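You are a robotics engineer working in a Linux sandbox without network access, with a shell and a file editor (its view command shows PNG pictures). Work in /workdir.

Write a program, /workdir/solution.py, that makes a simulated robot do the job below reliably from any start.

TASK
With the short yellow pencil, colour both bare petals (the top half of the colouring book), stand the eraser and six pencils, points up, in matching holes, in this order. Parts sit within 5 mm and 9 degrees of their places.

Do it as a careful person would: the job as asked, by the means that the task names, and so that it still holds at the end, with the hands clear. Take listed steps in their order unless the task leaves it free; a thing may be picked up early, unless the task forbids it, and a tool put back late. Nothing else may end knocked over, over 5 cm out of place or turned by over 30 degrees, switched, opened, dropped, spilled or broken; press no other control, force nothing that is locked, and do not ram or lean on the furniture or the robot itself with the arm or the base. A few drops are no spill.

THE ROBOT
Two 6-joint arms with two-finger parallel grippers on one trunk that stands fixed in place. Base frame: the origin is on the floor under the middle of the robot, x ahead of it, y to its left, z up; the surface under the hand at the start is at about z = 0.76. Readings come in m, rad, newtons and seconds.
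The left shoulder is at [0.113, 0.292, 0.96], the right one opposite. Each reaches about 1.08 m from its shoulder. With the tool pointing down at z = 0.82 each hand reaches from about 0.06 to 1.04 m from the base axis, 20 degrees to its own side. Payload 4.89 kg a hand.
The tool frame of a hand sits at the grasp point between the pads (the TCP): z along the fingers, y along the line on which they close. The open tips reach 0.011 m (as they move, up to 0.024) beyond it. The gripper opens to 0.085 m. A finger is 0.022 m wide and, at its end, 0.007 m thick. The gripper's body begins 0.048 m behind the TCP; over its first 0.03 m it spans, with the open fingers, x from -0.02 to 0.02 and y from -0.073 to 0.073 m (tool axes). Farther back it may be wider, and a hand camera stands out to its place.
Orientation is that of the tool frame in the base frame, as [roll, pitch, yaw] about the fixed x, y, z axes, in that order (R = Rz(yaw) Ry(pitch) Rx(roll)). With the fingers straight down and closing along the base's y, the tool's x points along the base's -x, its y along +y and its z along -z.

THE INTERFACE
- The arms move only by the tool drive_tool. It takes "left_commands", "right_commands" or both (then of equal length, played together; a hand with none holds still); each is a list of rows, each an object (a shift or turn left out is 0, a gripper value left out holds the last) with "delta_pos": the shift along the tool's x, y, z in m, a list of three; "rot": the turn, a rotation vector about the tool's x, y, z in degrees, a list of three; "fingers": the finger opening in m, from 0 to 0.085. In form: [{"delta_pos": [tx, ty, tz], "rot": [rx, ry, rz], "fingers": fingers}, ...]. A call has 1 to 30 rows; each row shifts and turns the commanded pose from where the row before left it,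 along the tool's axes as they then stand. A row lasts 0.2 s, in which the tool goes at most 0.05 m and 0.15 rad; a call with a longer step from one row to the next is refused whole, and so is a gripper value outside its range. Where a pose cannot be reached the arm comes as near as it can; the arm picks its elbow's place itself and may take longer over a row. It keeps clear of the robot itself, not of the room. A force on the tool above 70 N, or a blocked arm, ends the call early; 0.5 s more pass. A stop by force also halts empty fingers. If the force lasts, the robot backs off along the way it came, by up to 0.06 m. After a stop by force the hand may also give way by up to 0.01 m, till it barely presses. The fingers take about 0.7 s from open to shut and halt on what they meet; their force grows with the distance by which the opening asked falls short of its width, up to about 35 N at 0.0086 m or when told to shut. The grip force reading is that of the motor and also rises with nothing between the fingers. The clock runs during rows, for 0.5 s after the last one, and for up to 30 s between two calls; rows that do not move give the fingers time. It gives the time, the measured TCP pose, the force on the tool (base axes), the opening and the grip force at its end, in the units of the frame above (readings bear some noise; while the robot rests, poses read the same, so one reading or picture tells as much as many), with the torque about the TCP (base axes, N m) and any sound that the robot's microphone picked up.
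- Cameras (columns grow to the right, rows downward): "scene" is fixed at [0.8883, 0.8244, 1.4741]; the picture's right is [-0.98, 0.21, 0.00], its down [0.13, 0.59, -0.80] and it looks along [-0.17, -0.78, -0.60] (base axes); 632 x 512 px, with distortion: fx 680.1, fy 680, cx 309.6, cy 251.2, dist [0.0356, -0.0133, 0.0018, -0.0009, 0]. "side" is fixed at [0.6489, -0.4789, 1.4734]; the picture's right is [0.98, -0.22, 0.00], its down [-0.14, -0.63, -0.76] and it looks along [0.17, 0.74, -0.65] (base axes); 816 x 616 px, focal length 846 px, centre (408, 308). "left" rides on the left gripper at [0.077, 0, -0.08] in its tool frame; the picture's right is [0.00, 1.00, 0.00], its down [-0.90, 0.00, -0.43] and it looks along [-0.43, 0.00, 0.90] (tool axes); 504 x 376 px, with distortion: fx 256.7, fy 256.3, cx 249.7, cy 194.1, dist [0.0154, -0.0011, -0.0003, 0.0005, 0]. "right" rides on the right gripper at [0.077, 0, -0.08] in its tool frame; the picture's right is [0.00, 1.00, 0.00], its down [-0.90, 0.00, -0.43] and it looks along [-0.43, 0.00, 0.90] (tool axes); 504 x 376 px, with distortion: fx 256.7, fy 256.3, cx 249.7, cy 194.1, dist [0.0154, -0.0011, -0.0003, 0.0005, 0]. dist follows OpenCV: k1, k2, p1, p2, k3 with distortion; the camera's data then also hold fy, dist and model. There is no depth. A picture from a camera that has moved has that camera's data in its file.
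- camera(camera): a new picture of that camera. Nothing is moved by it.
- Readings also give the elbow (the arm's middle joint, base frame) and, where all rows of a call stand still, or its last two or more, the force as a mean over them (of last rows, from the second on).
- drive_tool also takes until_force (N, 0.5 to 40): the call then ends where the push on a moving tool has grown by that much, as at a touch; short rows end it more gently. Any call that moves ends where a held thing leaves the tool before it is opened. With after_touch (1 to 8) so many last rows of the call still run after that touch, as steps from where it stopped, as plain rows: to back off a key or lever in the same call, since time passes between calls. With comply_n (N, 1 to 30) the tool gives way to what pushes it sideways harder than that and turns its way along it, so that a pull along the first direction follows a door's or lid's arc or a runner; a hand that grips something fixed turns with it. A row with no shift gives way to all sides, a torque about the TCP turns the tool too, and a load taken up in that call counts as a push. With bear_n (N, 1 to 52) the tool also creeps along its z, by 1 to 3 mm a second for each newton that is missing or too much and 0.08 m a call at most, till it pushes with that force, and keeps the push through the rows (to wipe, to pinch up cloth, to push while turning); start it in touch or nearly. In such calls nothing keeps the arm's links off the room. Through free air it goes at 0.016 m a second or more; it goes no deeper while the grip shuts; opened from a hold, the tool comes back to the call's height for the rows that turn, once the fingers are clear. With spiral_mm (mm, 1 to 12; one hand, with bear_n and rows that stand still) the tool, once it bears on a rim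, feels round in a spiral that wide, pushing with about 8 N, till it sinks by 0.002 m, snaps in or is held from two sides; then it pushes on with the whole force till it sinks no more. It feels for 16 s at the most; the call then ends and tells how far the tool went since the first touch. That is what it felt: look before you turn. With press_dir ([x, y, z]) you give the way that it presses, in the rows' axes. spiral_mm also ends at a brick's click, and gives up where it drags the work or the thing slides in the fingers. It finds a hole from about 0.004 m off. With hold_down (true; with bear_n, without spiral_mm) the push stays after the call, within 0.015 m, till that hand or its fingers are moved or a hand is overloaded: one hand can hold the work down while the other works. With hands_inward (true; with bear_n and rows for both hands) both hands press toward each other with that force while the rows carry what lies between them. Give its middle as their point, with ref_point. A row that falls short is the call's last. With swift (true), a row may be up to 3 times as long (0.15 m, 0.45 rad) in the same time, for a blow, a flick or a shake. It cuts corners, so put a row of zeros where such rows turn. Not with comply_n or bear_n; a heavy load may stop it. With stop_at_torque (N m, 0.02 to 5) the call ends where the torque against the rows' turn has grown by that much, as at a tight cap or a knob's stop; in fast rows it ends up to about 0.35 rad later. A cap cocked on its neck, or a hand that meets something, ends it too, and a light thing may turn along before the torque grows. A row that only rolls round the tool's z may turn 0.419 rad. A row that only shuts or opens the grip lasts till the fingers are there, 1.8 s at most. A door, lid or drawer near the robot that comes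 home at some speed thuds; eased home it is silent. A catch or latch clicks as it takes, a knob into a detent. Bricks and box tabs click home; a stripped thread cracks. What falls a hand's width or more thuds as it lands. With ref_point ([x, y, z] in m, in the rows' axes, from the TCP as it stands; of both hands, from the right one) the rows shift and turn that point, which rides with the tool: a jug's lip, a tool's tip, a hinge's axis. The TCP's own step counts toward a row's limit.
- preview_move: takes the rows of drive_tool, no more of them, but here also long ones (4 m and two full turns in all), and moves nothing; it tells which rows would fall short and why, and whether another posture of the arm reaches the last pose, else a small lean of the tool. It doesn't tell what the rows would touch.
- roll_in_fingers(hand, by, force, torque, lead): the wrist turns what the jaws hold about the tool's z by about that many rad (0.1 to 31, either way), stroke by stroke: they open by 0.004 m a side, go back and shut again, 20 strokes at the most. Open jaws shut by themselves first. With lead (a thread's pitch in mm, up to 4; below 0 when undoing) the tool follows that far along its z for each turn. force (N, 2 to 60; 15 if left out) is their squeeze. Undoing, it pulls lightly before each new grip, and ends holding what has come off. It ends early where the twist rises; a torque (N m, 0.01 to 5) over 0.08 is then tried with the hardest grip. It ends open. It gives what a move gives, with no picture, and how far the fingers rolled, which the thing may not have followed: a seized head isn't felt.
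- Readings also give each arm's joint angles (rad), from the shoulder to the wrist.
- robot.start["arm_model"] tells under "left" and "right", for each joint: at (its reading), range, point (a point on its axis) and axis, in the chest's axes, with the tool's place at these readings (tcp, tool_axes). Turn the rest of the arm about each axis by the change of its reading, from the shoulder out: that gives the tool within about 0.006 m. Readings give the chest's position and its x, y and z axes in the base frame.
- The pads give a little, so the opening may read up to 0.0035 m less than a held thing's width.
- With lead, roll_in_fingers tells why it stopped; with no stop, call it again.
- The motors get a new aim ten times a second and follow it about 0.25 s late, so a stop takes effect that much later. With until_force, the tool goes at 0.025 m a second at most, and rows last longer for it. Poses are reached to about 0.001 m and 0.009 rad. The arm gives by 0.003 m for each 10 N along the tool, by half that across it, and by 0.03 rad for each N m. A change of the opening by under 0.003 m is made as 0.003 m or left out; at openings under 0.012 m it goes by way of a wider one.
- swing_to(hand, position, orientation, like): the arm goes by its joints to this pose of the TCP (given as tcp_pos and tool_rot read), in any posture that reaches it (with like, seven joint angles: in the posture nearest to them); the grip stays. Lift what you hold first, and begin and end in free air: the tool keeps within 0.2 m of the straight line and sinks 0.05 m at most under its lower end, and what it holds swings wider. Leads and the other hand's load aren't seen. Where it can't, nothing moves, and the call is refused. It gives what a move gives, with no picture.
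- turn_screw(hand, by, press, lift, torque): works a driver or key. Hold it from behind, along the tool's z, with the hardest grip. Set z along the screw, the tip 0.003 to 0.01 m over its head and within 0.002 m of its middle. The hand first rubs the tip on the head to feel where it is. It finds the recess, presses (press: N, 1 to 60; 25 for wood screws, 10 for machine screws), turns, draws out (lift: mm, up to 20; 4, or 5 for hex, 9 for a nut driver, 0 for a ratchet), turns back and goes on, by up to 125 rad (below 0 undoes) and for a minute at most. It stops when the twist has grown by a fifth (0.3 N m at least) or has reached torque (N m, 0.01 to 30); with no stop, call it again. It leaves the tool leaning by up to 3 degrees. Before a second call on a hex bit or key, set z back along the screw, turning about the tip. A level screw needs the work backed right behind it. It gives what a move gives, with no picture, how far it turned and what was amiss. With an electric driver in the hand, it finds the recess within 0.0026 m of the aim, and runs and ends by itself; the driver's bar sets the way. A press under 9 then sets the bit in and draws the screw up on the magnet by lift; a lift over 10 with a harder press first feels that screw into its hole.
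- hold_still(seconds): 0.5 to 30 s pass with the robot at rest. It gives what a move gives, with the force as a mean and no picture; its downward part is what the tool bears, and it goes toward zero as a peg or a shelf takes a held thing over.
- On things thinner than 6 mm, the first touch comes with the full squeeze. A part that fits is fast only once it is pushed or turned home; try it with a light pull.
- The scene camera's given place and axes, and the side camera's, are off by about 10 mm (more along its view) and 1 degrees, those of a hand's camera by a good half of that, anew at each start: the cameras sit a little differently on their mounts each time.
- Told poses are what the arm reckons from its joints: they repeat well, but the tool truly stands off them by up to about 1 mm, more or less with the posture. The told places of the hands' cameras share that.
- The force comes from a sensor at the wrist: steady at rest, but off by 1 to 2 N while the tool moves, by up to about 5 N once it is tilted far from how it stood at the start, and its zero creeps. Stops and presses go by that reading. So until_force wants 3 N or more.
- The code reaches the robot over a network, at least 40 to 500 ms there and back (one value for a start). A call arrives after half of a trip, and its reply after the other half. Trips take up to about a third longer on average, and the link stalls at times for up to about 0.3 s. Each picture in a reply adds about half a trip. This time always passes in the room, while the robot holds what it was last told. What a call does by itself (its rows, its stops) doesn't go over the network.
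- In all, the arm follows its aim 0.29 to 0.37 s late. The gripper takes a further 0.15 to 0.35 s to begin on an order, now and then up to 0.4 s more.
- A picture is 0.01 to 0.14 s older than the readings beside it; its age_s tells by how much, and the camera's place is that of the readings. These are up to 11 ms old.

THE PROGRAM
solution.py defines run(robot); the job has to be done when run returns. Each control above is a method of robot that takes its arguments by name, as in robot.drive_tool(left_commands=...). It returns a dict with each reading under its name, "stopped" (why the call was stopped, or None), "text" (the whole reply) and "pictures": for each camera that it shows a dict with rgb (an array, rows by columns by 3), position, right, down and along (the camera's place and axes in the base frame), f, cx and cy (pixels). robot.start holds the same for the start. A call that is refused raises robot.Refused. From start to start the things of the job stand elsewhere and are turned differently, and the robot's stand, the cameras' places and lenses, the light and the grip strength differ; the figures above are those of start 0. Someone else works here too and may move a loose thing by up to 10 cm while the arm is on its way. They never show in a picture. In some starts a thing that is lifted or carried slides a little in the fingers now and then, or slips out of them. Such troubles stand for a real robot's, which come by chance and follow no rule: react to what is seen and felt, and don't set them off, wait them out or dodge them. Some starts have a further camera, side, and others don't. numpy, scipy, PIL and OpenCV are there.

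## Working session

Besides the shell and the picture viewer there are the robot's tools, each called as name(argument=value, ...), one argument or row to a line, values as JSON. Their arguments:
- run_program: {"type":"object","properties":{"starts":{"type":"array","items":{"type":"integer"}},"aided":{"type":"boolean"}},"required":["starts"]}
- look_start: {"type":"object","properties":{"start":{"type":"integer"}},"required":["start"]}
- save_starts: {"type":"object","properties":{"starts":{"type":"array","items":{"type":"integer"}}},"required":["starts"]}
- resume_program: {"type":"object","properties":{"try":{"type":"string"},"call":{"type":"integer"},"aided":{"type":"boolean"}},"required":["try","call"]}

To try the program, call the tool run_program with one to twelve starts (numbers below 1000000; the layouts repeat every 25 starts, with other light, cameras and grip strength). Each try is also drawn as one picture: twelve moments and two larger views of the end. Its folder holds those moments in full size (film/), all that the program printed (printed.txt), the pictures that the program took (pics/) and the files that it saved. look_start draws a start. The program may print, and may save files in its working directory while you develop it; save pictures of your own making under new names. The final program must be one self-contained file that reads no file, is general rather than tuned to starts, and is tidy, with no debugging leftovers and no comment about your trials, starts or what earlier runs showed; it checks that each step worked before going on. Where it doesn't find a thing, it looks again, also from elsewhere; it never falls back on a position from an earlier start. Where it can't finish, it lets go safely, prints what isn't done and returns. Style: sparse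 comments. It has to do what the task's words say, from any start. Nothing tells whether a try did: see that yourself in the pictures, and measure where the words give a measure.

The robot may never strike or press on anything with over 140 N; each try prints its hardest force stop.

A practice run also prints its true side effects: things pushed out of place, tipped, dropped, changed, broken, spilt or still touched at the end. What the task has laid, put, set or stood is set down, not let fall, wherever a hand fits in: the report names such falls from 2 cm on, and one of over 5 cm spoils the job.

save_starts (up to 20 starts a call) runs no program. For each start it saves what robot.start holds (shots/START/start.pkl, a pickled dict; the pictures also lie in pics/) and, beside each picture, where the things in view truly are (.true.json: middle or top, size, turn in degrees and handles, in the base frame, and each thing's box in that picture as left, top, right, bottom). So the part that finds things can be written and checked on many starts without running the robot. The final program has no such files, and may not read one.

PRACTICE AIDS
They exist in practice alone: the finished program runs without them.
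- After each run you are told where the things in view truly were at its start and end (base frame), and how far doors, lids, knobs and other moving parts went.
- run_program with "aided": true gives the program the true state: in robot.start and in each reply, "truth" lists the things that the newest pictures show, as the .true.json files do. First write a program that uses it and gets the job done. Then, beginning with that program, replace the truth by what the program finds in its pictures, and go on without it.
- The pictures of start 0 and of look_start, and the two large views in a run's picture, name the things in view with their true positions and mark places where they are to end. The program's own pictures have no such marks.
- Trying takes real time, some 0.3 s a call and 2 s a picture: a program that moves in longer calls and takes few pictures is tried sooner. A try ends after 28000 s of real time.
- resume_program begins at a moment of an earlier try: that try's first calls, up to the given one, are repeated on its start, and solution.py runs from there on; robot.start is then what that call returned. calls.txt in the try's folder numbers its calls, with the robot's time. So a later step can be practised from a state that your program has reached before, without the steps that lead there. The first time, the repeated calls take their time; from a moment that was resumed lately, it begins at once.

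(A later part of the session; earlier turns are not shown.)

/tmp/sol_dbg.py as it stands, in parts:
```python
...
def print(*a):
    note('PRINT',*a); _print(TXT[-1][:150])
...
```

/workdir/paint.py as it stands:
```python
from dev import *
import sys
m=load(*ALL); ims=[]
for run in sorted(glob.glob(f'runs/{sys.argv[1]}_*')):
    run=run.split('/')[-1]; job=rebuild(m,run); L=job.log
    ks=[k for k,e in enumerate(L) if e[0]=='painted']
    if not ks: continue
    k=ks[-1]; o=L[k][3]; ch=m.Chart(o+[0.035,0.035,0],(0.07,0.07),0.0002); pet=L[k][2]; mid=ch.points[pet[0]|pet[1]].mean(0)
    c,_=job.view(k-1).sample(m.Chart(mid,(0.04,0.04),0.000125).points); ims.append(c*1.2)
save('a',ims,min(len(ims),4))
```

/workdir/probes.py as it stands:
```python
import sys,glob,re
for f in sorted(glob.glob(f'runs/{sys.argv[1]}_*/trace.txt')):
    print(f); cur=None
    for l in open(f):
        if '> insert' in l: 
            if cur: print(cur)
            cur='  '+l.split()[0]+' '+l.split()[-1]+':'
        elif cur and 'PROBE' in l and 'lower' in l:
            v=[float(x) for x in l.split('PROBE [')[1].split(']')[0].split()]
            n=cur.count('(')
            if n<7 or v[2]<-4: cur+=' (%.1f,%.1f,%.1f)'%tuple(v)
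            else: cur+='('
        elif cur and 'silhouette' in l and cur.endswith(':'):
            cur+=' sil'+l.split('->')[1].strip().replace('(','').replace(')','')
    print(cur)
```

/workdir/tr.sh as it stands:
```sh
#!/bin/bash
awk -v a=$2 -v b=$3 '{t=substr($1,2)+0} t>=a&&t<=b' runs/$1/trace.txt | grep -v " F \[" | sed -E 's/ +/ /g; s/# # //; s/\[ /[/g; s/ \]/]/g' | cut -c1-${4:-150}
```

resume_program(
  try="019_start28",
  call=172,
)

```text
start 28: the program ran to its end; ended at 323 s after 2 calls; force stops 0; side effects: eraser is still touched; picture: runs/020_start28/film.png
truly, at the start (base frame, m): short yellow pencil middle [0.843, 0.011, 0.763], turned -93.0 degrees; top half of the colouring book middle [0.796, -0.181, 0.764], turned to -0.0 degrees (shut 0.0, open 178.0); white eraser middle [0.797, 0.11, 0.766], turned -120.0 degrees; short red pencil middle [0.706, 0.079, 0.763], turned 180.0 degrees; short green pencil middle [0.733, 0.007, 0.763], turned -148.0 degrees; short blue pencil middle [0.603, -0.097, 0.763], turned 151.0 degrees; short grey pencil middle [0.694, 0.114, 0.763], turned 0.0 degrees; worn orange pencil middle [0.548, 0.027, 0.763], turned -80.0 degrees; pencil tin lid middle [0.723, 0.24, 0.778], turned to -0.0 degrees (shut 0.0, open 112.0); blue pencil tin middle [0.725, 0.24, 0.768], turned -90.0 degrees; rubber stamp middle [0.71, 0.44, 0.798], turned -82.0 degrees; colouring book middle [0.794, -0.164, 0.761], turned -90.0 degrees; pearl hair pin middle [0.782, -0.311, 0.763], turned -90.0 degrees; red fabric rose middle [0.832, -0.339, 0.783], turned -90.0 degrees; pearl hair pin middle [0.693, -0.402, 0.763], turned -20.0 degrees; white rose arrangement middle [0.877, -0.101, 0.807],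 turned -90.0 degrees
truly, at the end (base frame, m): short yellow pencil middle [0.569, -0.209, 0.763], turned -179.0 degrees; top half of the colouring book middle [0.796, -0.181, 0.764], turned to -0.0 degrees (shut 0.0, open 178.0); white eraser middle [0.911, -0.027, 0.861], turned -76.0 degrees; short red pencil middle [0.706, 0.079, 0.763], turned 180.0 degrees; short green pencil middle [0.733, 0.007, 0.763], turned -148.0 degrees; short blue pencil middle [0.603, -0.097, 0.763], turned 151.0 degrees; short grey pencil middle [0.694, 0.114, 0.763], turned 0.0 degrees; worn orange pencil middle [0.548, 0.027, 0.763], turned -80.0 degrees; white rose arrangement middle [0.877, -0.101, 0.807], turned -90.0 degrees; pencil stand middle [0.912, 0.033, 0.779], turned -90.0 degrees; pink daisy tin middle [0.887, -0.101, 0.792], turned -90.0 degrees; pink tin lid middle [1.0, 0.035, 0.764], turned -90.0 degrees; colouring book middle [0.795, -0.164, 0.761], turned -90.0 degrees; pencil shaving middle [0.895, 0.156, 0.767], turned -90.0 degrees; pencil shaving middle [0.876, 0.165, 0.767], turned 120.0 degrees; white dish middle [0.89, 0.17, 0.774], turned -90.0 degrees
truly, parts that move: top half of the colouring book turns from 0 (shut) to 178 (open) degrees: -0 at the start, -0 to -0 on the way, -0 at the end; pencil tin lid turns from 0 (shut) to 112 (open) degrees: -0 at the start, -0 to -0 on the way, -0 at the end; sharpener switch slides from 0 (shut) to 16 (open) mm: 0 at the start, 0 to 0 on the way, 0 at the end; shavings drawer slides from 0 (shut) to 42 (open) mm: 0 at the start, 0 to 0 on the way, 0 at the end; ink pad lid turns from 0 (shut) to 112 (open) degrees: -0 at the start, -0 to -0 on the way, -0 at the end
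time: 320.1
left_tcp_pos: [0.9018, -0.027, 0.8625]
left_tool_rot: [3.141, 0.697, -3.142]
left_contact_force: [1.4, 0.0, 0.7]
left_moment: [-0.1, 0.17, 0.05]
left_width: 0.0104
left_grasp_force: 26.4
left_joint angles: [0.414, 1.086, 0.0, 0.934, 2.674, 1.831, 0.325]
left_elbow: [0.402, 0.2629, 1.1578]
right_tcp_pos: [0.4299, -0.5308, 0.9994]
right_tool_rot: [3.141, 0.002, -3.138]
right_contact_force: [0.3, 1.3, -0.6]
right_moment: [-0.18, 0.04, 0.01]
right_width: 0.0164
right_grasp_force: 0.1
right_joint angles: [-0.646, -0.257, 0.0, 2.166, 1.909, 1.571, -0.649]
right_elbow: [-0.0219, -0.349, 1.3709]
left joints allow a turn about the tool's z of: [3.316, -2.618]
chest position: [0.0, 0.0002, 0.9601]
chest axes: [[1.0, 0.0, 0.0], [0.0, 1.0, 0.0], [0.0, 0.0, 1.0]]
stopped in row 13 (left hand): the force on the tool changed by as much as was asked; the commanded pose now lies on the row's line, as far along as the tool got
time: 322.4
left_tcp_pos: [0.9016, -0.0269, 0.8625]
left_tool_rot: [-3.139, 0.7, -3.14]
left_contact_force: [0.6, 0.7, 9.3]
left_moment: [-0.07, 0.21, 0.06]
left_width: 0.0104
left_grasp_force: 27.2
left_joint angles: [0.414, 1.086, 0.0, 0.937, 2.681, 1.833, 0.325]
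left_elbow: [0.402, 0.2629, 1.1578]
right_tcp_pos: [0.4296, -0.5308, 0.9995]
right_tool_rot: [3.141, 0.002, -3.138]
right_contact_force: [0.2, 1.2, -0.5]
right_moment: [-0.17, 0.03, 0.01]
right_width: 0.0164
right_grasp_force: 0.1
right_joint angles: [-0.646, -0.257, 0.0, 2.166, 1.909, 1.571, -0.649]
right_elbow: [-0.0219, -0.349, 1.3709]
left joints allow a turn about the tool's z of: [3.316, -2.618]
chest position: [-0.0003, 0.0002, 0.9601]
chest axes: [[1.0, 0.0, 0.0003], [0.0, 1.0, 0.0], [-0.0003, 0.0, 1.0]]
time: 323.5
left_tcp_pos: [0.902, -0.027, 0.8958]
left_tool_rot: [3.141, 0.695, 3.141]
left_contact_force: [0.8, 0.1, -1.2]
left_moment: [-0.08, 0.06, 0.01]
left_width: 0.0104
left_grasp_force: 26.7
left_joint angles: [0.412, 1.045, 0.0, 0.923, 2.621, 1.831, 0.325]
left_elbow: [0.3941, 0.266, 1.173]
right_tcp_pos: [0.4299, -0.5308, 0.9993]
right_tool_rot: [3.141, 0.002, -3.138]
right_contact_force: [0.4, 1.3, -0.3]
right_moment: [-0.17, 0.06, 0.01]
right_width: 0.0164
right_grasp_force: 0.0
right_joint angles: [-0.646, -0.257, 0.0, 2.166, 1.909, 1.571, -0.649]
right_elbow: [-0.0219, -0.349, 1.3709]
left joints allow a turn about the tool's z of: [3.316, -2.618]
chest position: [0.0, 0.0002, 0.9601]
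chest axes: [[1.0, 0.0, 0.0], [0.0, 1.0, 0.0], [0.0, 0.0, 1.0]]
```

```bash
cd /workdir && cat > solution.py <<'EOF'
import numpy as np
from scipy.spatial.transform import Rotation as R
def run(robot):
    ax=R.from_euler('xyz',robot.start['left_tool_rot']).as_matrix()
    def go(dz,n,**k):
        r=robot.drive_tool(left_commands=[{'delta_pos':(ax.T@[0,0,dz/n]).tolist()}]*n,**k)
        print(dz,n,k,r['left_tcp_pos'],r['left_contact_force'],(r['stopped'] or '')[:22]); return r
    print(robot.start['left_tcp_pos'])
    go(-0.039,30,until_force=3.5); go(0.015,1)
    go(-0.039,30,until_force=3.5); go(-0.024,30,until_force=10); go(0.015,1)
    go(-0.039,30,until_force=3.5); go(-0.024,30,until_force=6); go(0.015,1)
    go(-0.039,30,until_force=10); go(0.015,1)
    go(-0.039,30,until_force=3.5); go(-0.006,8,until_force=10); go(0.015,1)
    go(-0.039,30,until_force=3.5); go(-0.003,4); go(0.015,1)
EOF
python probes.py 019 2>&1 | cut -c1-220 | head -70
```

```text
runs/019_start28/trace.txt
  t311 sleeve: sil1.5086,0.0020 (-0.1,0.2,-2.7)
  t538 orange: sil1.0668,-0.0004 (0.6,0.4,-27.8)
  t608 grey: sil1.0874,0.0004 (0.4,0.5,-28.9)
  t692 blue: sil1.2632,-0.0004 (-0.0,0.3,-23.2)
  t768 green: sil1.5475,-0.0004 (-0.2,-0.7,-0.4) (-0.7,-0.5,-5.9) (-0.3,-0.5,-27.8)
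  t846 red: sil1.5920,0.0000 (-0.6,0.3,0.1) (-0.4,0.4,0.1) (-0.4,0.3,-0.0) (-0.6,-0.7,-0.1) (-0.5,-0.7,-0.1) (0.3,0.0,-0.2) (0.5,-0.2,-0.2)((((((((((((( (1.6,-0.3,-7.5) (1.7,-0.3,-29.1)
  t984 yellow: sil1.3917,-0.0004 (0.5,-0.8,-27.7)
runs/019_start30/trace.txt
  t429 sleeve: sil1.4554,0.0012 (-0.1,-0.7,-2.0)
  t844 grey: sil1.0555,-0.0012 (0.4,-0.3,-27.3)
  t924 blue: sil1.1956,-0.0008 (0.7,-0.9,0.3) (0.5,-0.6,-5.0) (0.3,-0.3,-27.2)
  t1004 green: sil1.4479,-0.0012 (0.9,0.3,-27.0)
  t1074 red: sil1.4140,-0.0004 (0.4,-0.2,-27.3)
  t1154 yellow: sil1.1740,-0.0008 (0.4,-1.0,-27.3)
runs/019_start32/trace.txt
  t484 sleeve: sil1.0759,0.0020 (0.5,1.2,-29.1)
  t575 orange: sil0.7907,-0.0008 (0.5,0.7,-26.9)
  t658 grey: sil0.5854,-0.0008 (0.4,0.4,-27.6)
  t739 blue: sil0.8619,-0.0012 (0.5,0.6,-27.1)
  t820 green: sil1.0210,-0.0012 (0.4,0.3,-27.1)
  t902 red: sil1.0776,0.0000 (0.7,0.5,-27.0)
  t990 yellow: sil0.8763,-0.0008 (0.4,0.7,-27.0)
runs/019_start33/trace.txt
  t421 sleeve: sil1.1383,0.0008 (1.4,1.7,-28.4)
  t518 orange: sil0.8139,-0.0004 (-0.0,1.1,-27.2)
  t605 grey: sil0.2282,-0.0016 (0.7,0.3,-27.4)
  t704 blue: sil0.7748,-0.0016 (1.1,0.3,-26.9)
  t793 green: sil0.8703,-0.0012 (0.6,-0.7,0.4) (0.4,-0.9,-5.2) (0.7,-0.8,-27.2)
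  t883 red: sil1.0400,-0.0012 (0.4,-0.9,-26.8)
  t977 yellow: sil0.9984,-0.0016 (-0.3,-0.8,-26.5)
runs/019_start35/trace.txt
  t480 sleeve: sil1.3302,0.0020 (0.2,-0.6,-28.8)
  t574 orange: sil0.9289,-0.0008 (0.2,-0.6,0.6) (0.4,-0.5,0.5) (0.3,-0.9,-27.0)
  t664 grey: sil0.6515,-0.0012 (0.1,-0.8,-0.4) (0.1,-0.2,-6.1) (0.1,-0.1,-27.9)
  t756 blue: sil1.0501,-0.0008 (-0.2,-0.2,-28.1)
  t844 green: sil1.1172,-0.0004 (-0.5,-0.8,-1.3) (-0.4,-0.6,-6.2) (-0.2,-0.4,-28.4)
  t1016 red: sil1.2356,-0.0004 (0.1,0.1,-28.1)
  t1112 yellow: sil1.0470,-0.0008 (0.5,0.4,-27.6)
runs/019_start38/trace.txt
  t415 sleeve: sil1.5289,0.0024 (1.5,-0.0,-29.0)
  t494 orange: sil1.1009,-0.0012 (1.1,-0.6,-26.8)
  t574 grey: sil0.9884,-0.0020 (0.9,-0.7,-27.0)
  t653 blue: sil1.2942,-0.0012 (0.4,-0.8,0.0) (0.6,-0.8,-5.3) (0.7,-0.8,-27.2)
  t744 green: sil1.4728,-0.0012 (0.4,-1.2,-27.6)
  t832 red: sil1.4521,-0.0004 (0.7,-1.1,-0.5) (0.6,-1.2,-5.5) (0.6,-1.0,-27.8)
  t918 yellow: sil1.1944,-0.0008 (-0.0,-1.4,-26.8)
runs/019_start45/trace.txt
  t389 sleeve: sil1.2178,0.0012 (1.4,-0.4,-28.9)
  t478 orange: sil0.8650,-0.0012 (0.1,-0.6,-27.2)
  t567 grey: sil0.6689,-0.0016 (0.2,-0.9,-27.4)
  t672 blue: sil0.9900,-0.0012 (-0.3,-1.2,-27.6)
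  t756 green: sil1.1118,-0.0016 (-0.3,-1.0,-0.4) (-0.3,-1.0,-5.5) (-0.3,-0.9,-27.4)
  t841 red: sil1.2972,0.0004 (-0.5,-0.6,-28.7)
  t932 yellow: sil0.9380,-0.0008 (-0.5,-0.0,0.9) (-0.9,-0.2,1.0) (0.3,-0.6,-0.5) (0.3,-0.7,-5.9) (0.3,-0.8,-27.7)
runs/019_start49/trace.txt
  t435 sleeve: sil1.1600,0.0016 (0.8,-0.7,-28.2)
  t524 orange: sil0.9714,-0.0012 (0.9,-0.1,-27.5)
  t602 grey: sil0.7530,-0.0012 (0.4,-0.3,-27.8)
  t690 blue: sil1.0253,-0.0004 (0.5,-1.6,0.0) (0.1,-1.2,-5.1) (0.2,-1.3,-27.9)
  t780 green: sil1.1842,-0.0012 (0.3,-0.8,-27.3)
  t856 red: sil1.2333,-0.0004 (0.1,-0.2,-27.6)
  t941 yellow: sil0.9017,-0.0004 (0.3,-1.8,-0.3) (0.9,-1.7,-5.7) (0.8,-1.9,-27.4)
```

resume_program(
  try="019_start28",
  call=171,
)

```text
start 28: the program ran to its end; ended at 355 s after 16 calls; force stops 0; side effects: eraser is still touched; picture: runs/021_start28/film.png
truly, at the start (base frame, m): short yellow pencil middle [0.843, 0.011, 0.763], turned -93.0 degrees; top half of the colouring book middle [0.796, -0.181, 0.764], turned to -0.0 degrees (shut 0.0, open 178.0); white eraser middle [0.797, 0.11, 0.766], turned -120.0 degrees; short red pencil middle [0.706, 0.079, 0.763], turned 180.0 degrees; short green pencil middle [0.733, 0.007, 0.763], turned -148.0 degrees; short blue pencil middle [0.603, -0.097, 0.763], turned 151.0 degrees; short grey pencil middle [0.694, 0.114, 0.763], turned 0.0 degrees; worn orange pencil middle [0.548, 0.027, 0.763], turned -80.0 degrees; pencil tin lid middle [0.723, 0.24, 0.778], turned to -0.0 degrees (shut 0.0, open 112.0); blue pencil tin middle [0.725, 0.24, 0.768], turned -90.0 degrees; rubber stamp middle [0.71, 0.44, 0.798], turned -82.0 degrees; colouring book middle [0.794, -0.164, 0.761], turned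 -90.0 degrees; pearl hair pin middle [0.782, -0.311, 0.763], turned -90.0 degrees; red fabric rose middle [0.832, -0.339, 0.783], turned -90.0 degrees; pearl hair pin middle [0.693, -0.402, 0.763], turned -20.0 degrees; white rose arrangement middle [0.877, -0.101, 0.807], turned -90.0 degrees
truly, at the end (base frame, m): short yellow pencil middle [0.569, -0.209, 0.763], turned -179.0 degrees; top half of the colouring book middle [0.796, -0.181, 0.764], turned to -0.0 degrees (shut 0.0, open 178.0); white eraser middle [0.912, -0.027, 0.813], turned -170.0 degrees; short red pencil middle [0.706, 0.079, 0.763], turned 180.0 degrees; short green pencil middle [0.733, 0.007, 0.763], turned -148.0 degrees; short blue pencil middle [0.603, -0.097, 0.763], turned 151.0 degrees; short grey pencil middle [0.694, 0.114, 0.763], turned 0.0 degrees; worn orange pencil middle [0.548, 0.027, 0.763], turned -80.0 degrees; white rose arrangement middle [0.877, -0.101, 0.807], turned -90.0 degrees; pencil stand middle [0.912, 0.033, 0.779], turned -90.0 degrees; pink daisy tin middle [0.887, -0.101, 0.792], turned -90.0 degrees; pink tin lid middle [1.0, 0.035, 0.764], turned -90.0 degrees; colouring book middle [0.795, -0.164, 0.761], turned -90.0 degrees; pencil shaving middle [0.895, 0.156, 0.767], turned -90.0 degrees; pencil shaving middle [0.876, 0.165, 0.767], turned 120.0 degrees; white dish middle [0.89, 0.17, 0.774], turned -90.0 degrees
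truly, parts that move: top half of the colouring book turns from 0 (shut) to 178 (open) degrees: -0 at the start, -0 to -0 on the way, -0 at the end; pencil tin lid turns from 0 (shut) to 112 (open) degrees: -0 at the start, -0 to -0 on the way, -0 at the end; sharpener switch slides from 0 (shut) to 16 (open) mm: 0 at the start, 0 to 0 on the way, 0 at the end; shavings drawer slides from 0 (shut) to 42 (open) mm: 0 at the start, 0 to 0 on the way, 0 at the end; ink pad lid turns from 0 (shut) to 112 (open) degrees: -0 at the start, -0 to -0 on the way, -0 at the end
[0.9019, -0.0269, 0.8737]
-0.039 30 {'until_force': 3.5} [0.9018, -0.027, 0.8626] [1.4, 0.0, 0.7] stopped in row 13 (lef
0.015 1 {} [0.9022, -0.0269, 0.877] [0.0, -0.2, -1.3] 
-0.039 30 {'until_force': 3.5} [0.9021, -0.0268, 0.8628] [1.3, -0.4, 0.3] stopped in row 15 (lef
-0.024 30 {'until_force': 10} [0.9021, -0.0268, 0.8628] [1.2, -0.4, 1.4] stopped in row 9 (left
0.015 1 {} [0.902, -0.027, 0.8769] [1.4, 0.4, -0.3] 
-0.039 30 {'until_force': 3.5} [0.9027, -0.027, 0.8384] [0.4, -0.1, 0.0] 
-0.024 30 {'until_force': 6} [0.9028, -0.027, 0.8359] [0.9, -0.3, 0.7] stopped in row 11 (lef
0.015 1 {} [0.903, -0.0272, 0.8505] [0.3, -0.5, -0.9] 
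-0.039 30 {'until_force': 10} [0.903, -0.0275, 0.8357] [0.7, 0.2, -0.6] stopped in row 19 (lef
0.015 1 {} [0.9031, -0.0271, 0.85] [-0.2, 0.1, -0.5] 
-0.039 30 {'until_force': 3.5} [0.9035, -0.0274, 0.8359] [1.7, -0.1, 1.0] stopped in row 14 (lef
-0.006 8 {'until_force': 10} [0.9032, -0.0275, 0.8359] [1.1, 0.5, 10.2] 
0.015 1 {} [0.9042, -0.0277, 0.8439] [0.7, -0.2, -0.7] 
-0.039 30 {'until_force': 3.5} [0.9038, -0.0274, 0.8358] [1.1, 0.0, 0.2] stopped in row 10 (lef
-0.003 4 {} [0.9037, -0.0274, 0.8358] [0.8, 0.6, 5.1] 
0.015 1 {} [0.9037, -0.0275, 0.8471] [1.0, -0.2, -0.3]
```

```bash
cd /workdir && for s in 32 33 35 38 45 49; do echo == $s; cat runs/019_start$s/printed.txt | cut -c1-150; done; cat src/h_colour.py src/d_petal.py; python paint.py 019 2>&1 | tail -12
```

```text
== 32
t408 PRINT stow: no room beside the eraser
t1020 PRINT Done.
== 33
t1008 PRINT Done.
== 35
t889 PRINT stow: the red pencil slipped from the fingers
t944 PRINT stow: the red pencil slipped from the fingers
t1144 PRINT Done.
== 38
t946 PRINT Done.
== 45
t605 PRINT stow: missed the blue pencil
t971 PRINT Done.
== 49
t363 PRINT stow: missed the eraser
t970 PRINT Done.


class Colouring:
    """Fills the bare petals with the pencil in a hand, and checks the marks between the strokes."""

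    LEAN, LOOK_LEAN = np.radians(42), np.radians(20)
    PRESS, MARK, MARGIN = 2.0, 0.0007, 0.0007

    def __init__(self, arm, flower):
        self.arm, self.middle = arm, flower
        self.chart = Chart(flower, (0.07, 0.07), 0.0002)
        self.yaw = arm.outward(flower) - np.radians(15)
        self.petals = self.outlines = self.paper = self.tip = None

    def pose(self, point, lean=LEAN):
        axes = attitude(self.yaw, lean)
        return point - axes @ self.tip, axes

    def look(self):
        """How far each cell of the chart is yellow, from 0 to 1."""
        above = self.middle + UP * 0.022
        self.arm.move(self.pose(above), self.pose(above, self.LOOK_LEAN))
        view = self.arm.look()
        colours, seen = view.sample(self.chart.points)
        if self.petals is None:
            petals = bare_petals(colours, seen, self.chart.step)
            if len(petals) < 2:
                raise Trouble("the bare petals are not in sight")
            self.petals, self.outlines = petals, self.ink(colours)
            self.paper = np.median(yellowness(colours)[depth_inside(petals[0]) > 5])
            self.middle = self.chart.points[petals[0] | petals[1]].mean(0)
        else:
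            self.follow_page(colours)
            colours, seen = view.sample(self.chart.points)
        return ramp(blur(yellowness(colours), 1), self.paper + 0.1, self.paper + 0.6)

    @staticmethod
    def ink(colours):
        level = np.log(colours[..., 0] + 10)
        return blur(level, 1.5) - blur(level, 6)

    def follow_page(self, colours):
        """Shift the chart along with the printed lines."""
        rim = 70
        score = cv2.matchTemplate(self.ink(colours), self.outlines[rim:-rim, rim:-rim], cv2.TM_CCOEFF_NORMED)
        if score.max() < 0.4:
            raise Trouble("the flower is not where it was")
        shift = self.chart.place(np.subtract(np.unravel_index(score.argmax(), score.shape), rim)) - self.chart.origin
        self.chart.shift(shift)
        self.middle = self.middle + shift

    def draw(self, path):
        """Set the point down by touch and follow the path under a light push."""
        arm = self.arm
        arm.move(self.pose(path[0] + UP * 0.009))
        arm.send([{}] * 2)
        rest = arm.force()[2]
        if not arm.lower(0.018, force=3, step=0.0008):
            raise Trouble("the point did not meet the page")
        level = (arm.place + arm.axes @ self.tip)[2]
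        if abs(level - path[0, 2]) > 0.005:
            raise Trouble("the pencil has shifted in the fingers")
        self.tip = self.tip + arm.axes.T @ UP * (path[0, 2] - level)
        depth = 0.0004
        for part in np.array_split(path, 1 + len(path) // 12):
            arm.follow([self.pose(point - UP * depth) for point in part])
            depth += np.clip(0.0002 * (self.PRESS + rest - arm.force()[2]), -0.0004, 0.0003)
        arm.shift(UP * 0.009)

    def correct_tip(self, path, before, after):
        """Compare the new marks with the path that was meant."""
        reach = 22
        stroke = np.zeros(self.chart.shape, np.uint8)
        corners = np.int32(np.round(self.chart.cell(path)))[:, ::-1]
        cv2.polylines(stroke, [corners], False, 1, int(round(2 * self.MARK / self.chart.step)))
        gain = np.float32((before < 0.3) * (3 * np.clip(after - before, 0, 0.67) - 1))
        score = cv2.matchTemplate(gain, blur(stroke, 2)[reach:-reach, reach:-reach], cv2.TM_CCORR)
        shifts = np.moveaxis(np.indices(score.shape), 0, -1) - reach
        score = score - 0.1 * (shifts ** 2).sum(-1)
        if score.max() > 0:
            miss = self.chart.place(shifts.reshape(-1, 2)[score.argmax()]) - self.chart.origin
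            self.tip = self.tip + attitude(self.yaw, self.LEAN).T @ miss
            return True
        return False

    def gaps(self, petal, painted):
        """The cells of a petal that are still white, and their share of it."""
        inner = depth_inside(petal) * self.chart.step > self.MARGIN
        bare = inner & (painted < 0.5)
        return bare, bare.sum() / inner.sum()

    def fill(self, tip):
        self.tip = tip
        self.arm.travel(*self.pose(self.middle + UP * 0.04))
        painted, aimed = self.look(), False
        for stroke in range(14):
            petal = max(self.petals, key=lambda petal: self.gaps(petal, painted)[1])
            bare, share = self.gaps(petal, painted)
            if share < 0.015 + 0.003 * stroke:
                break
            if share > 0.4:
                margin = self.MARGIN if aimed else depth_inside(petal).max() * self.chart.step - 0.0014
                path = contour_path(petal, self.chart, margin, 0.0007)
            else:
                path = tour(self.chart.points[::3, ::3][cv2.dilate(np.uint8(bare), disc(1))[::3, ::3] > 0])
            self.draw(path)
            before, painted = painted, self.look()
            if share > 0.4:
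                aimed = self.correct_tip(path, before, painted)
        if max(self.gaps(petal, painted)[1] for petal in self.petals) > 0.1:
            raise Trouble("the petals still show white")


# ---------------------------------------------------------------- the drawing

def yellowness(colours):
    """How much blue is missing, whatever the brightness."""
    level = np.log(np.maximum(colours, 0) + 6)
    return np.minimum(level[..., 0], level[..., 1] + 0.05) - level[..., 2]


def outlined_fields(colours, seen, step):
    """Label the fields between the printed lines."""
    grey = blur(colours[..., :2].mean(-1), 0.0002 / step)
    ink = 1 - grey / np.maximum(cv2.morphologyEx(grey, cv2.MORPH_CLOSE, disc(0.0017 / step)), 1)
    strong = np.percentile(ink[seen], 97)
    cores = cv2.erode(((ink < 0.3 * strong) & seen).astype(np.uint8), disc(0.0004 / step))
    labels, _ = ndimage.label(cores)
    distance, nearest = ndimage.distance_transform_edt(labels == 0, return_indices=True)
    return labels[tuple(nearest)] * (distance < 0.002 / step), labels


def bare_petals(colours, seen, step):
    """Masks of the uncoloured fields that belong to the yellow flower head."""
    fields, cores = outlined_fields(colours, seen, step)
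    index = np.arange(1, fields.max() + 1)
    tint = np.array(ndimage.median(yellowness(colours), cores, index))
    area = np.bincount(fields.ravel())[1:] * step ** 2
    petal_sized = (area > 12e-6) & (area < 200e-6)
    if petal_sized.sum() < 6:
        return []
    yellow = np.median(np.sort(tint[petal_sized])[-6:])
    paper = np.percentile(yellowness(colours)[seen], 15)
    coloured = petal_sized & (tint > paper + 0.55 * (yellow - paper))
    head = np.isin(fields, index[coloured])
    found = []
    for label in index[petal_sized & ~coloured]:
        field = fields == label
        border = cv2.dilate(field.astype(np.uint8), disc(0.0008 / step)).astype(bool) & ~field
        room = depth_inside(cores == label).max() * step
        if room > 0.0012 and head[border].mean() > 0.15 and seen[border].all():
            found.append((room, field))
    return [field for _, field in sorted(found, key=lambda entry: -entry[0])[:2]]


def contour_path(field, chart, margin, gap, stride=0.0013):
    """Rings inside a field, from its middle out to the margin."""
    depth = blur(depth_inside(field), 1.0) * chart.step
    path = [chart.place(np.unravel_index(depth.argmax(), depth.shape))]
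    for level in np.arange(margin, depth.max() - 0.0003, gap)[::-1]:
        rings = cv2.findContours((depth >= level).astype(np.uint8), cv2.RETR_EXTERNAL, cv2.CHAIN_APPROX_NONE)[0]
        ring = chart.place(max(rings, key=len)[:, 0, ::-1])
        ring = np.roll(ring, -np.linalg.norm(ring - path[-1], axis=1).argmin(), 0)
        count = max(int(np.ceil(1.1 * len(ring) * chart.step / stride)), 4)
        path += list(ring[np.arange(count + 1) * len(ring) // count % len(ring)])


def tour(points, stride=0.0013):
    """A path in short strides through all the points, always on to the nearest."""
    left, path = list(points[1:]), [points[0]]
    while left:
        goal = left.pop(int(np.linalg.norm(np.array(left) - path[-1], axis=1).argmin()))
        path += list(np.linspace(path[-1], goal, 2 + int(np.linalg.norm(goal - path[-1]) / stride))[1:])
```

View /workdir/v/a.png

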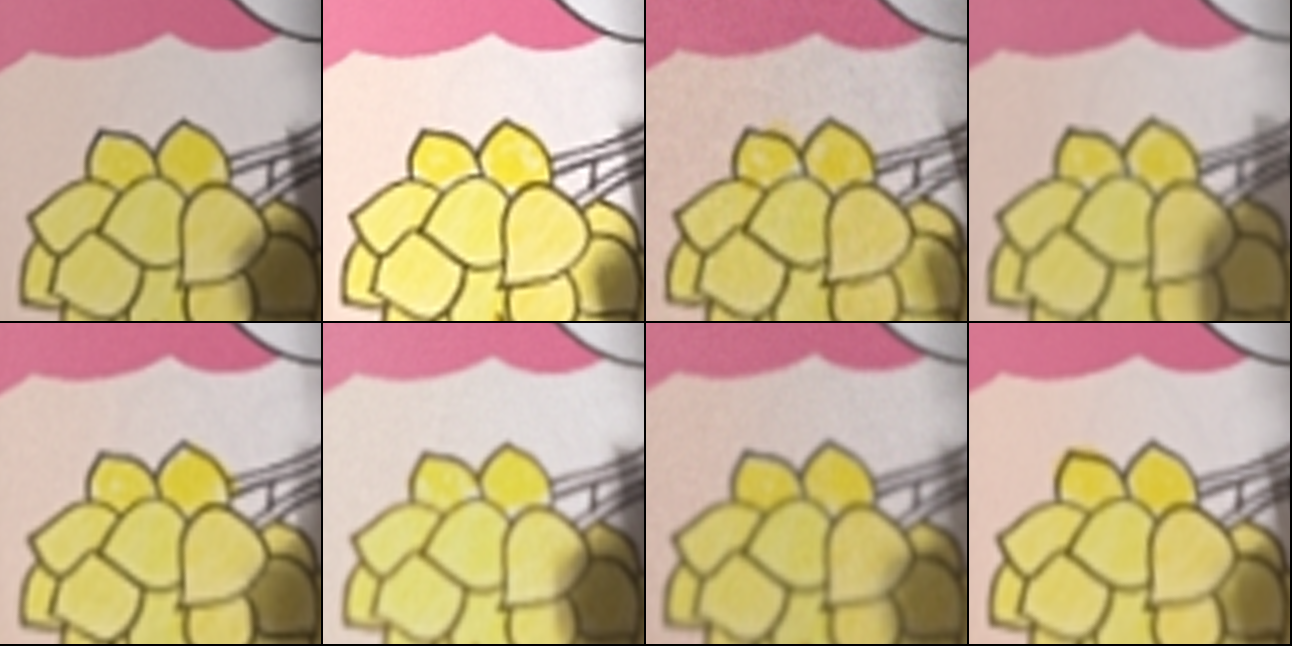

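```bash
cd /workdir && ./tr.sh 019_start35 870 960 130 | grep -v choose_stage; ./tr.sh 019_start32 395 420 130; cat ed1.py paint.py
```

```text
t872 TRUE [0.778, 0.042, 0.763] yaw 5.0 tilt 0 [0.76, 0.767] view 80
t872 spot red -> True ([0.7789 0.042 0.7635],0.1017,1.1436)
t872 spot red -> True ([0.779 0.0419 0.7635],0.1017,1.1643)
t879 lower left 0.0857 -> False at [0.7784 0.0408 0.813] F[-0.7 -1.4 0.5] w0.0160
t884 lower left 0.0400 -> True at [0.7786 0.0414 0.7844] F[-0.2 -0.5 1.7] w0.0160
t886 grip left 0 -> 0.0080 at [0.7785 0.0414 0.7844] F[0. -0.6 0.8] w0.0080
t887 > lay left ([0.5725 -0.0046 0.7635],-0.8663,1.0000)
t889 STOP stopped in row 3 (left hand): the held thing left the tool; the commanded pose is now the measured one at [0.7779 0.0413
t889 PRINT stow: the red pencil slipped from the fingers
t891 spot red -> True ([0.7752 0.0434 0.7635],0.1814,1.0974)
t891 spot red -> True ([0.7751 0.0434 0.7635],0.1844,1.1209)
t891 best_grasp left red -> G(0.000,0,0) 
t891 > pick left red .
t891 best_grasp left red -> G(0.000,0,0) 
t894 TRUE [0.775, 0.043, 0.763] yaw 10.0 tilt 60 [0.758, 0.769] view 82
t894 spot red -> True ([0.7753 0.043 0.7635],0.1844,1.1138)
t894 spot red -> True ([0.7754 0.043 0.7635],0.1844,1.1336)
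t901 lower left 0.0857 -> False at [0.7752 0.043 0.8136] F[0.3 -0.4 0.8] w0.0156
t906 lower left 0.0400 -> True at [0.7749 0.0428 0.7841] F[1. -0.7 1.8] w0.0156
t908 grip left 0 -> 0.0080 at [0.7749 0.0428 0.7841] F[0.5 -0.5 1.1] w0.0080
t910 > lay left ([0.5725 -0.0046 0.7635],-0.8663,1.0000)
t918 lower left 0.0350 -> True at [0.5725 -0.005 0.7843] F[0.6 -0.9 1.4] w0.0080 butt [0.5439 0.0284 0.7635]
t920 grip left 0.0160 -> 0.0164 at [0.5725 -0.005 0.7843] F[0.8 -1.1 1.1] w0.0164
t922 > upend red -0.8663
t922 > pick left red . 0.8500
t922 best_grasp left red -> G(0.018,0,-45) 
t926 TRUE [0.572, -0.005, 0.763] yaw -49.0 tilt 60 [0.758, 0.769] view 83
t926 spot red -> True ([0.5714 -0.0052 0.7635],-0.8628,1.2342)
t926 spot red -> True ([0.5713 -0.0052 0.7635],-0.8628,1.2698)
t931 lower left 0.0350 -> False at [0.589 -0.0259 0.8153] F[-3.4 -0.2 0.8] w0.0164
t936 lower left 0.0400 -> True at [0.5891 -0.0259 0.7849] F[-3.2 0.2 1.9] w0.0164
t938 grip left 0 -> 0.0080 at [0.5891 -0.0259 0.7849] F[-3.3 0. 1.4] w0.0080
t944 STOP stopped in row 10 (left hand): the held thing left the tool; the commanded pose is now the measured one at [0.5617 0.007
t944 PRINT stow: the red pencil slipped from the fingers
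t947 spot red -> True ([0.5876 -0.039 0.7635],-0.8458,0.7517)
t947 spot red -> True ([0.5876 -0.039 0.7635],-0.8458,0.7679)
t947 best_grasp left red -> G(0.000,0,0) 
t947 > pick left red .
t947 best_grasp left red -> G(0.000,0,0) 
t950 TRUE [0.587, -0.037, 0.763] yaw -49.0 tilt 180 [0.76, 0.767] view 85
t950 spot red -> True ([0.5872 -0.0386 0.7635],-0.8458,1.0747)
t950 spot red -> True ([0.5872 -0.0385 0.7635],-0.8488,1.1085)
t957 lower left 0.0857 -> False at [0.5873 -0.0387 0.8139] F[0. -0.9 1.] w0.0164
t399 TRUE [0.806, 0.197, 0.766] yaw 99.0 tilt 0 [0.76, 0.772] view 52
t399 spot sleeve -> True ([0.8062 0.1936 0.766],1.7545,1.4623)
t399 spot sleeve -> True ([0.8062 0.1934 0.766],1.7602,1.4673)
t407 lower left 0.0869 -> False at [0.8064 0.1929 0.8146] F[-0.3 0. 0.6] w0.0355
t408 lower left 0.0400 -> True at [0.8059 0.1931 0.8095] F[-0.7 -0.2 0.1] w0.0355
t408 PRINT stow: no room beside the eraser
t410 choose_stage sleeve -> [0.5151 0.0247 0.76] 
t410 best_grasp left sleeve -> G(0.010,180,35) 
t410 > pick left sleeve .
t410 best_grasp left sleeve -> G(0.010,180,35) 
t412 TRUE [0.806, 0.197, 0.766] yaw 99.0 tilt 0 [0.76, 0.772] view 53
t412 spot sleeve -> True ([0.8067 0.1912 0.766],1.7615,1.4005)
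t412 spot sleeve -> True ([0.8067 0.1911 0.766],1.7632,1.4187)
t419 lower left 0.0848 -> False at [0.8045 0.2048 0.8152] F[-1.7 2.3 0.9] w0.0359
import re
def sub(f,a,b,n=1):
    s=open(f'src/{f}.py').read(); assert s.count(a)>=1,(f,a); assert n==0 or s.count(a)==n,(f,a,s.count(a)); open(f'src/{f}.py','w').write(s.replace(a,b))
def between(f,a,b,new):
    s=open(f'src/{f}.py').read(); i=s.index(a); j=s.index(b,i) if b else len(s); open(f'src/{f}.py','w').write(s[:i]+new+s[j:])
from dev import *
import sys
m=load(*ALL); ims=[]
for run in sorted(glob.glob(f'runs/{sys.argv[1]}_*')):
    run=run.split('/')[-1]; job=rebuild(m,run); L=job.log
    ks=[k for k,e in enumerate(L) if e[0]=='painted']
    if not ks: continue
    k=ks[-1]; o=L[k][3]; ch=m.Chart(o+[0.035,0.035,0],(0.07,0.07),0.0002); pet=L[k][2]; mid=ch.points[pet[0]|pet[1]].mean(0)
    c,_=job.view(k-1).sample(m.Chart(mid,(0.04,0.04),0.000125).points); ims.append(c*1.2)
save('a',ims,min(len(ims),4))
```

```bash
cd /workdir && for s in 28 32 35 49; do echo == $s; grep -E "gaps|correct_tip" runs/019_start$s/trace.txt | sed -E 's/ +/ /g' | cut -c1-100; done; cat src/b_view.py
```

```text
== 28
t148 gaps [1.0, 1.0] [ 0.03 -0. 0.0208]
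t161 gaps [0.795, 1.0] [ 0.0301 -0. 0.021 ]
t161 correct_tip # # # -> True [ 0.0301 -0.0002 0.021 ]
t183 gaps [0.792, 0.019] [ 0.0302 -0.0002 0.0211]
t183 correct_tip # # # -> True [ 0.0299 -0.0002 0.0213]
t205 gaps [0.062, 0.007] [ 0.03 -0.0002 0.0214]
t205 correct_tip # # # -> True [ 0.0294 -0.0004 0.0219]
t218 gaps [0.002, 0.021] [ 0.0291 -0.0004 0.0216]
== 32
t197 gaps [1.0, 1.0] [ 0.03 -0. 0.0208]
t213 gaps [0.992, 1.0] [ 0.0296 -0. 0.0204]
t213 correct_tip # # # -> False [ 0.0296 -0. 0.0204]
t228 gaps [0.979, 0.806] [ 0.0295 -0. 0.0202]
t228 correct_tip # # # -> True [ 0.0274 -0.0012 0.0221]
t254 gaps [0.413, 0.82] [ 0.0274 -0.0012 0.0221]
t254 correct_tip # # # -> True [ 0.0267 -0.002 0.0227]
t277 gaps [0.392, 0.553] [ 0.0266 -0.002 0.0225]
t277 correct_tip # # # -> False [ 0.0266 -0.002 0.0225]
t293 gaps [0.391, 0.273] [ 0.0267 -0.002 0.0226]
t293 correct_tip # # # -> True [ 0.0275 -0.0005 0.0219]
t322 gaps [0.087, 0.26] [ 0.0274 -0.0005 0.0217]
t345 gaps [0.059, 0.056] [ 0.0274 -0.0005 0.0217]
t360 gaps [0.012, 0.05] [ 0.0273 -0.0005 0.0216]
t373 gaps [0.008, 0.02] [ 0.0273 -0.0005 0.0216]
== 35
t214 gaps [1.0, 1.0] [ 0.03 -0. 0.0208]
t231 gaps [0.764, 1.0] [ 0.0303 -0. 0.0212]
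t231 correct_tip # # # -> True [ 0.0314 -0.0008 0.0203]
t256 gaps [0.766, 0.009] [ 0.0313 -0.0008 0.0202]
t256 correct_tip # # # -> True [ 0.0309 -0.0004 0.0206]
t283 gaps [0.142, 0.002] [ 0.0307 -0.0004 0.0205]
t283 correct_tip # # # -> True [ 0.0297 -0.0012 0.0214]
t303 gaps [0.083, 0.01] [ 0.0298 -0.0012 0.0215]
t320 gaps [0.082, 0.005] [ 0.0298 -0.0012 0.0215]
t336 gaps [0.055, 0.007] [ 0.0298 -0.0012 0.0215]
t353 gaps [0.048, 0.007] [ 0.0297 -0.0012 0.0214]
t369 gaps [0.027, 0.017] [ 0.0296 -0.0012 0.0213]
== 49
t191 gaps [1.0, 1.0] [ 0.03 -0. 0.0208]
t206 gaps [0.904, 1.0] [ 0.0295 -0. 0.0203]
t206 correct_tip # # # -> False [ 0.0295 -0. 0.0203]
t220 gaps [0.901, 0.78] [ 0.0295 -0. 0.0203]
t220 correct_tip # # # -> True [0.0276 0.0004 0.0221]
t244 gaps [0.133, 0.785] [0.0276 0.0004 0.0221]
t244 correct_tip # # # -> True [0.0269 0.0006 0.0226]
t266 gaps [0.131, 0.347] [0.0268 0.0006 0.0225]
t266 correct_tip # # # -> True [0.0273 0.0002 0.022 ]
t288 gaps [0.136, 0.093] [0.0271 0.0002 0.0219]
t307 gaps [0.021, 0.08] [0.0273 0.0002 0.0221]
t321 gaps [0.011, 0.006] [0.0273 0.0002 0.0221]


# ---------------------------------------------------------------- cameras

def camera_axes(picture):
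    axes = np.array([picture["right"], picture["down"], picture["along"]], float).T
    return Rotation.from_matrix(axes).as_matrix()


class Mount:
    """Where a hand's camera sits in the tool frame: as told, and as measured."""

    def __init__(self, start, hand):
        place, axes = tool_pose(start, hand)
        picture = start["pictures"][hand]
        self.told_place = axes.T @ (np.asarray(picture["position"]) - place)
        self.told_axes = axes.T @ camera_axes(picture)
        self.error = np.zeros(6)
        self.measured = False
        self.gain = np.ones(3, np.float32)

    def pose(self):
        return self.told_place + self.error[:3], turn(self.error[3:]) @ self.told_axes

    def balance(self, views):
        """Set the colour gains so that the desk, which fills most of the pictures, comes out grey."""
        levels = np.log(np.concatenate([view.rgb[view.free > 0][::17] for view in views]) + 4.0)
        tints = levels - levels.mean(1, keepdims=True)
        desk = np.median(tints, 0)
        for _ in range(3):
            off = np.linalg.norm(tints - desk, axis=1)
            desk = np.median(tints[off <= np.percentile(off, 60)], 0)
        self.gain = np.float32(150 * np.exp(-desk - np.median(levels.mean(1))))


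class View:
    """A picture from a hand's camera, with the tool's pose at that moment."""

    def __init__(self, picture, mount, opening):
        self.rgb = np.asarray(picture["rgb"])
        self.mount, self.opening = mount, opening
        self.focal = np.array([picture["f"], picture.get("fy", picture["f"])], float)
        self.centre = np.array([picture["cx"], picture["cy"]], float)
        self.dist = np.asarray(picture.get("dist", np.zeros(5)), float)
        self.tool_axes = camera_axes(picture) @ mount.told_axes.T
        self.tool_place = np.asarray(picture["position"]) - self.tool_axes @ mount.told_place
        self.free = cv2.erode(self.unhidden(), disc(4 if mount.measured else 15))

    def pose(self):
        place, axes = self.mount.pose()
        return self.tool_place + self.tool_axes @ place, self.tool_axes @ axes

    def from_tool(self, points):
        return self.tool_place + np.asarray(points) @ self.tool_axes.T

    def project(self, points):
        place, axes = self.pose()
        q = (np.asarray(points, float) - place) @ axes
        depth = np.maximum(q[..., 2], 1e-3)
        x, y = np.clip(q[..., 0] / depth, -2, 2), np.clip(q[..., 1] / depth, -2, 2)
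        k1, k2, p1, p2, k3 = self.dist
        r = x * x + y * y
        gain = 1 + r * (k1 + r * (k2 + r * k3))
        u = x * gain + 2 * p1 * x * y + p2 * (r + 2 * x * x)
        v = y * gain + p1 * (r + 2 * y * y) + 2 * p2 * x * y
        return np.stack([u, v], -1) * self.focal + self.centre

    def sight(self, pixels):
        """Lines of sight in the camera's own axes."""
        pixels = np.asarray(pixels, float)
        flat = ((pixels - self.centre) / self.focal).reshape(-1, 1, 2)
        flat = cv2.undistortPoints(flat, np.eye(3), self.dist).reshape(pixels.shape)
        return unit(np.concatenate([flat, np.ones(pixels.shape[:-1] + (1,))], -1))

    def rays(self, pixels):
        return self.sight(pixels) @ self.pose()[1].T

    def on_level(self, pixels, z):
        place, rays = self.pose()[0], self.rays(pixels)
        return place + rays * ((z - place[2]) / rays[..., 2:])

    def unhidden(self):
        """Mask of the pixels that the gripper leaves free."""
        mask = np.full(self.rgb.shape[:2], 255, np.uint8)
        for part in finger_parts(self.opening) + [lattice([-0.02, -0.073, -0.07], [0.02, 0.073, -0.055])]:
            cv2.fillConvexPoly(mask, cv2.convexHull(np.int32(self.project(self.from_tool(part)))), 0)
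        return mask

    def sample(self, points, smooth=0.0):
        """Colours at a grid of points in space, and which of them are in sight."""
        pixels = self.project(points).astype(np.float32)
        image = blur(self.rgb, smooth) if smooth else self.rgb.astype(np.float32)
        colours = cv2.remap(image, pixels, None, cv2.INTER_CUBIC, borderMode=cv2.BORDER_REPLICATE)
        return np.maximum(colours, 0) * self.mount.gain, cv2.remap(self.free, pixels, None, cv2.INTER_NEAREST) > 0


class Chart:
    """A level grid of points: rows run along its direction, columns to the left of it."""

    def __init__(self, middle, size, step, yaw=0.0):
        self.step = step
        self.shape = tuple(int(round(s / step)) + 1 for s in size)
        self.axes = np.array([heading(yaw), heading(yaw + np.pi / 2)])
        self.origin = np.asarray(middle, float) - (np.array(self.shape) - 1) * step / 2 @ self.axes
        self.points = self.place(np.moveaxis(np.indices(self.shape), 0, -1))

    def shift(self, offset):
        self.origin, self.points = self.origin + offset, self.points + offset

    def place(self, cells):
        return self.origin + np.asarray(cells, float) * self.step @ self.axes

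    def cell(self, points):
        return (np.asarray(points) - self.origin) @ self.axes.T / self.step

    def read(self, image, points):
        """The image's values under the points."""
        cells = np.moveaxis(self.cell(np.atleast_2d(points)), -1, 0)
        return ndimage.map_coordinates(np.float32(image), cells, order=1, mode="nearest")


def blur(image, sigma):
    return cv2.GaussianBlur(np.asarray(image, np.float32), (0, 0), sigma)


def disc(radius):
    size = 2 * int(round(radius)) + 1
    return cv2.getStructuringElement(cv2.MORPH_ELLIPSE, (size, size))


def depth_inside(mask):
    return cv2.distanceTransform(np.pad(mask.astype(np.uint8), 1), cv2.DIST_L2, 5)[1:-1, 1:-1]


def intersect(places, rays, weights):
    """Nearest points to bundles of lines: places (v, 3), rays (v, n, 3), weights (v, n)."""
    across = (np.eye(3) - rays[..., None] * rays[..., None, :]) * weights[..., None, None]
    sums = np.einsum("vnij,vj->ni", across, places)
    return np.linalg.solve(across.sum(0) + 1e-9 * np.eye(3), sums[..., None])[..., 0]


def peak_offset(before, top, after):
    bend = before - 2 * top + after
    return 0.5 * (before - after) / bend if bend < 0 else 0.0


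def track_texture(views, chart, reach):
    """Pixels (view, point, 2) of the same printed details in all views; nan where not found."""
    half, maps = 12, []
    for view in views:
        colours, seen = view.sample(chart.points)
        grey = np.log(np.maximum(colours[..., 1], 0) + 8)
        seen = cv2.erode(seen.astype(np.uint8), np.ones((2 * half + 1,) * 2, np.uint8), borderValue=0)
        maps.append((blur(grey, 1.2) - blur(grey, 5), seen))
    detail, seen = maps[0]
    corners = cv2.goodFeaturesToTrack(detail, 160, 0.02, 10, mask=seen, blockSize=11)
    if corners is None:
        raise Trouble("nothing to measure the camera by")
    cells = corners[:, 0, ::-1].astype(int)
    pixels = np.full((len(views), len(cells), 2), np.nan)
    for j, (row, col) in enumerate(cells):
        patch = detail[row - half:row + half + 1, col - half:col + half + 1]
        pixels[0, j] = views[0].project(chart.place([row, col]))
        top, left = max(row - half - reach, 0), max(col - half - reach, 0)
        for i, (other, other_seen) in enumerate(maps[1:], 1):
            window = other[top:row + half + reach + 1, left:col + half + reach + 1]
            score = cv2.matchTemplate(window, patch, cv2.TM_CCOEFF_NORMED)
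            r, c = np.unravel_index(score.argmax(), score.shape)
            inside = 0 < r < score.shape[0] - 1 and 0 < c < score.shape[1] - 1
            if inside and score[r, c] > 0.8 and other_seen[top + half + r, left + half + c]:
                fine = [r + peak_offset(*score[r - 1:r + 2, c]), c + peak_offset(*score[r, c - 1:c + 2])]
                pixels[i, j] = views[i].project(chart.place(np.add(fine, [top + half, left + half])))
    return pixels[:, np.isfinite(pixels[..., 0]).sum(0) >= 3]


def measure_mount(views, middle):
    """Fit the camera's place on the hand so that all views agree on the details round middle."""
    mount = views[0].mount
    chart = Chart(middle, (0.3, 0.36), 0.001)
    for reach, scale in ((24, 1.5), (7, 0.4)):
        pixels = track_texture(views, chart, reach)
        found = np.isfinite(pixels[..., 0])
        if pixels.shape[1] < 15:
            raise Trouble("too few details to measure the camera by")
        sights = np.array([v.sight(np.nan_to_num(p)) for v, p in zip(views, pixels)])
        weights = found.astype(float)

        def misses(error):
            mount.error = error
            poses = [v.pose() for v in views]
            places = np.array([p for p, _ in poses])
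            rays = np.array([s @ axes.T for s, (_, axes) in zip(sights, poses)])
            points = intersect(places, rays, weights)
            return np.cross(unit(points - places[:, None]), rays) * views[0].focal[0], points

        def residuals(error):
            return np.r_[(misses(error)[0] * np.sqrt(weights)[..., None])[found].ravel(), error / 0.02]

        for _ in range(4):
            error = least_squares(residuals, mount.error, x_scale=0.01).x
            miss, points = misses(error)
            miss = np.linalg.norm(miss, axis=-1)
            weights = found / (1 + (miss / scale) ** 2) ** 2 + 1e-6 * found
    mount.measured = True
    return float(np.median(miss[found])), points[(weights > 0.3).sum(0) >= 3]
```

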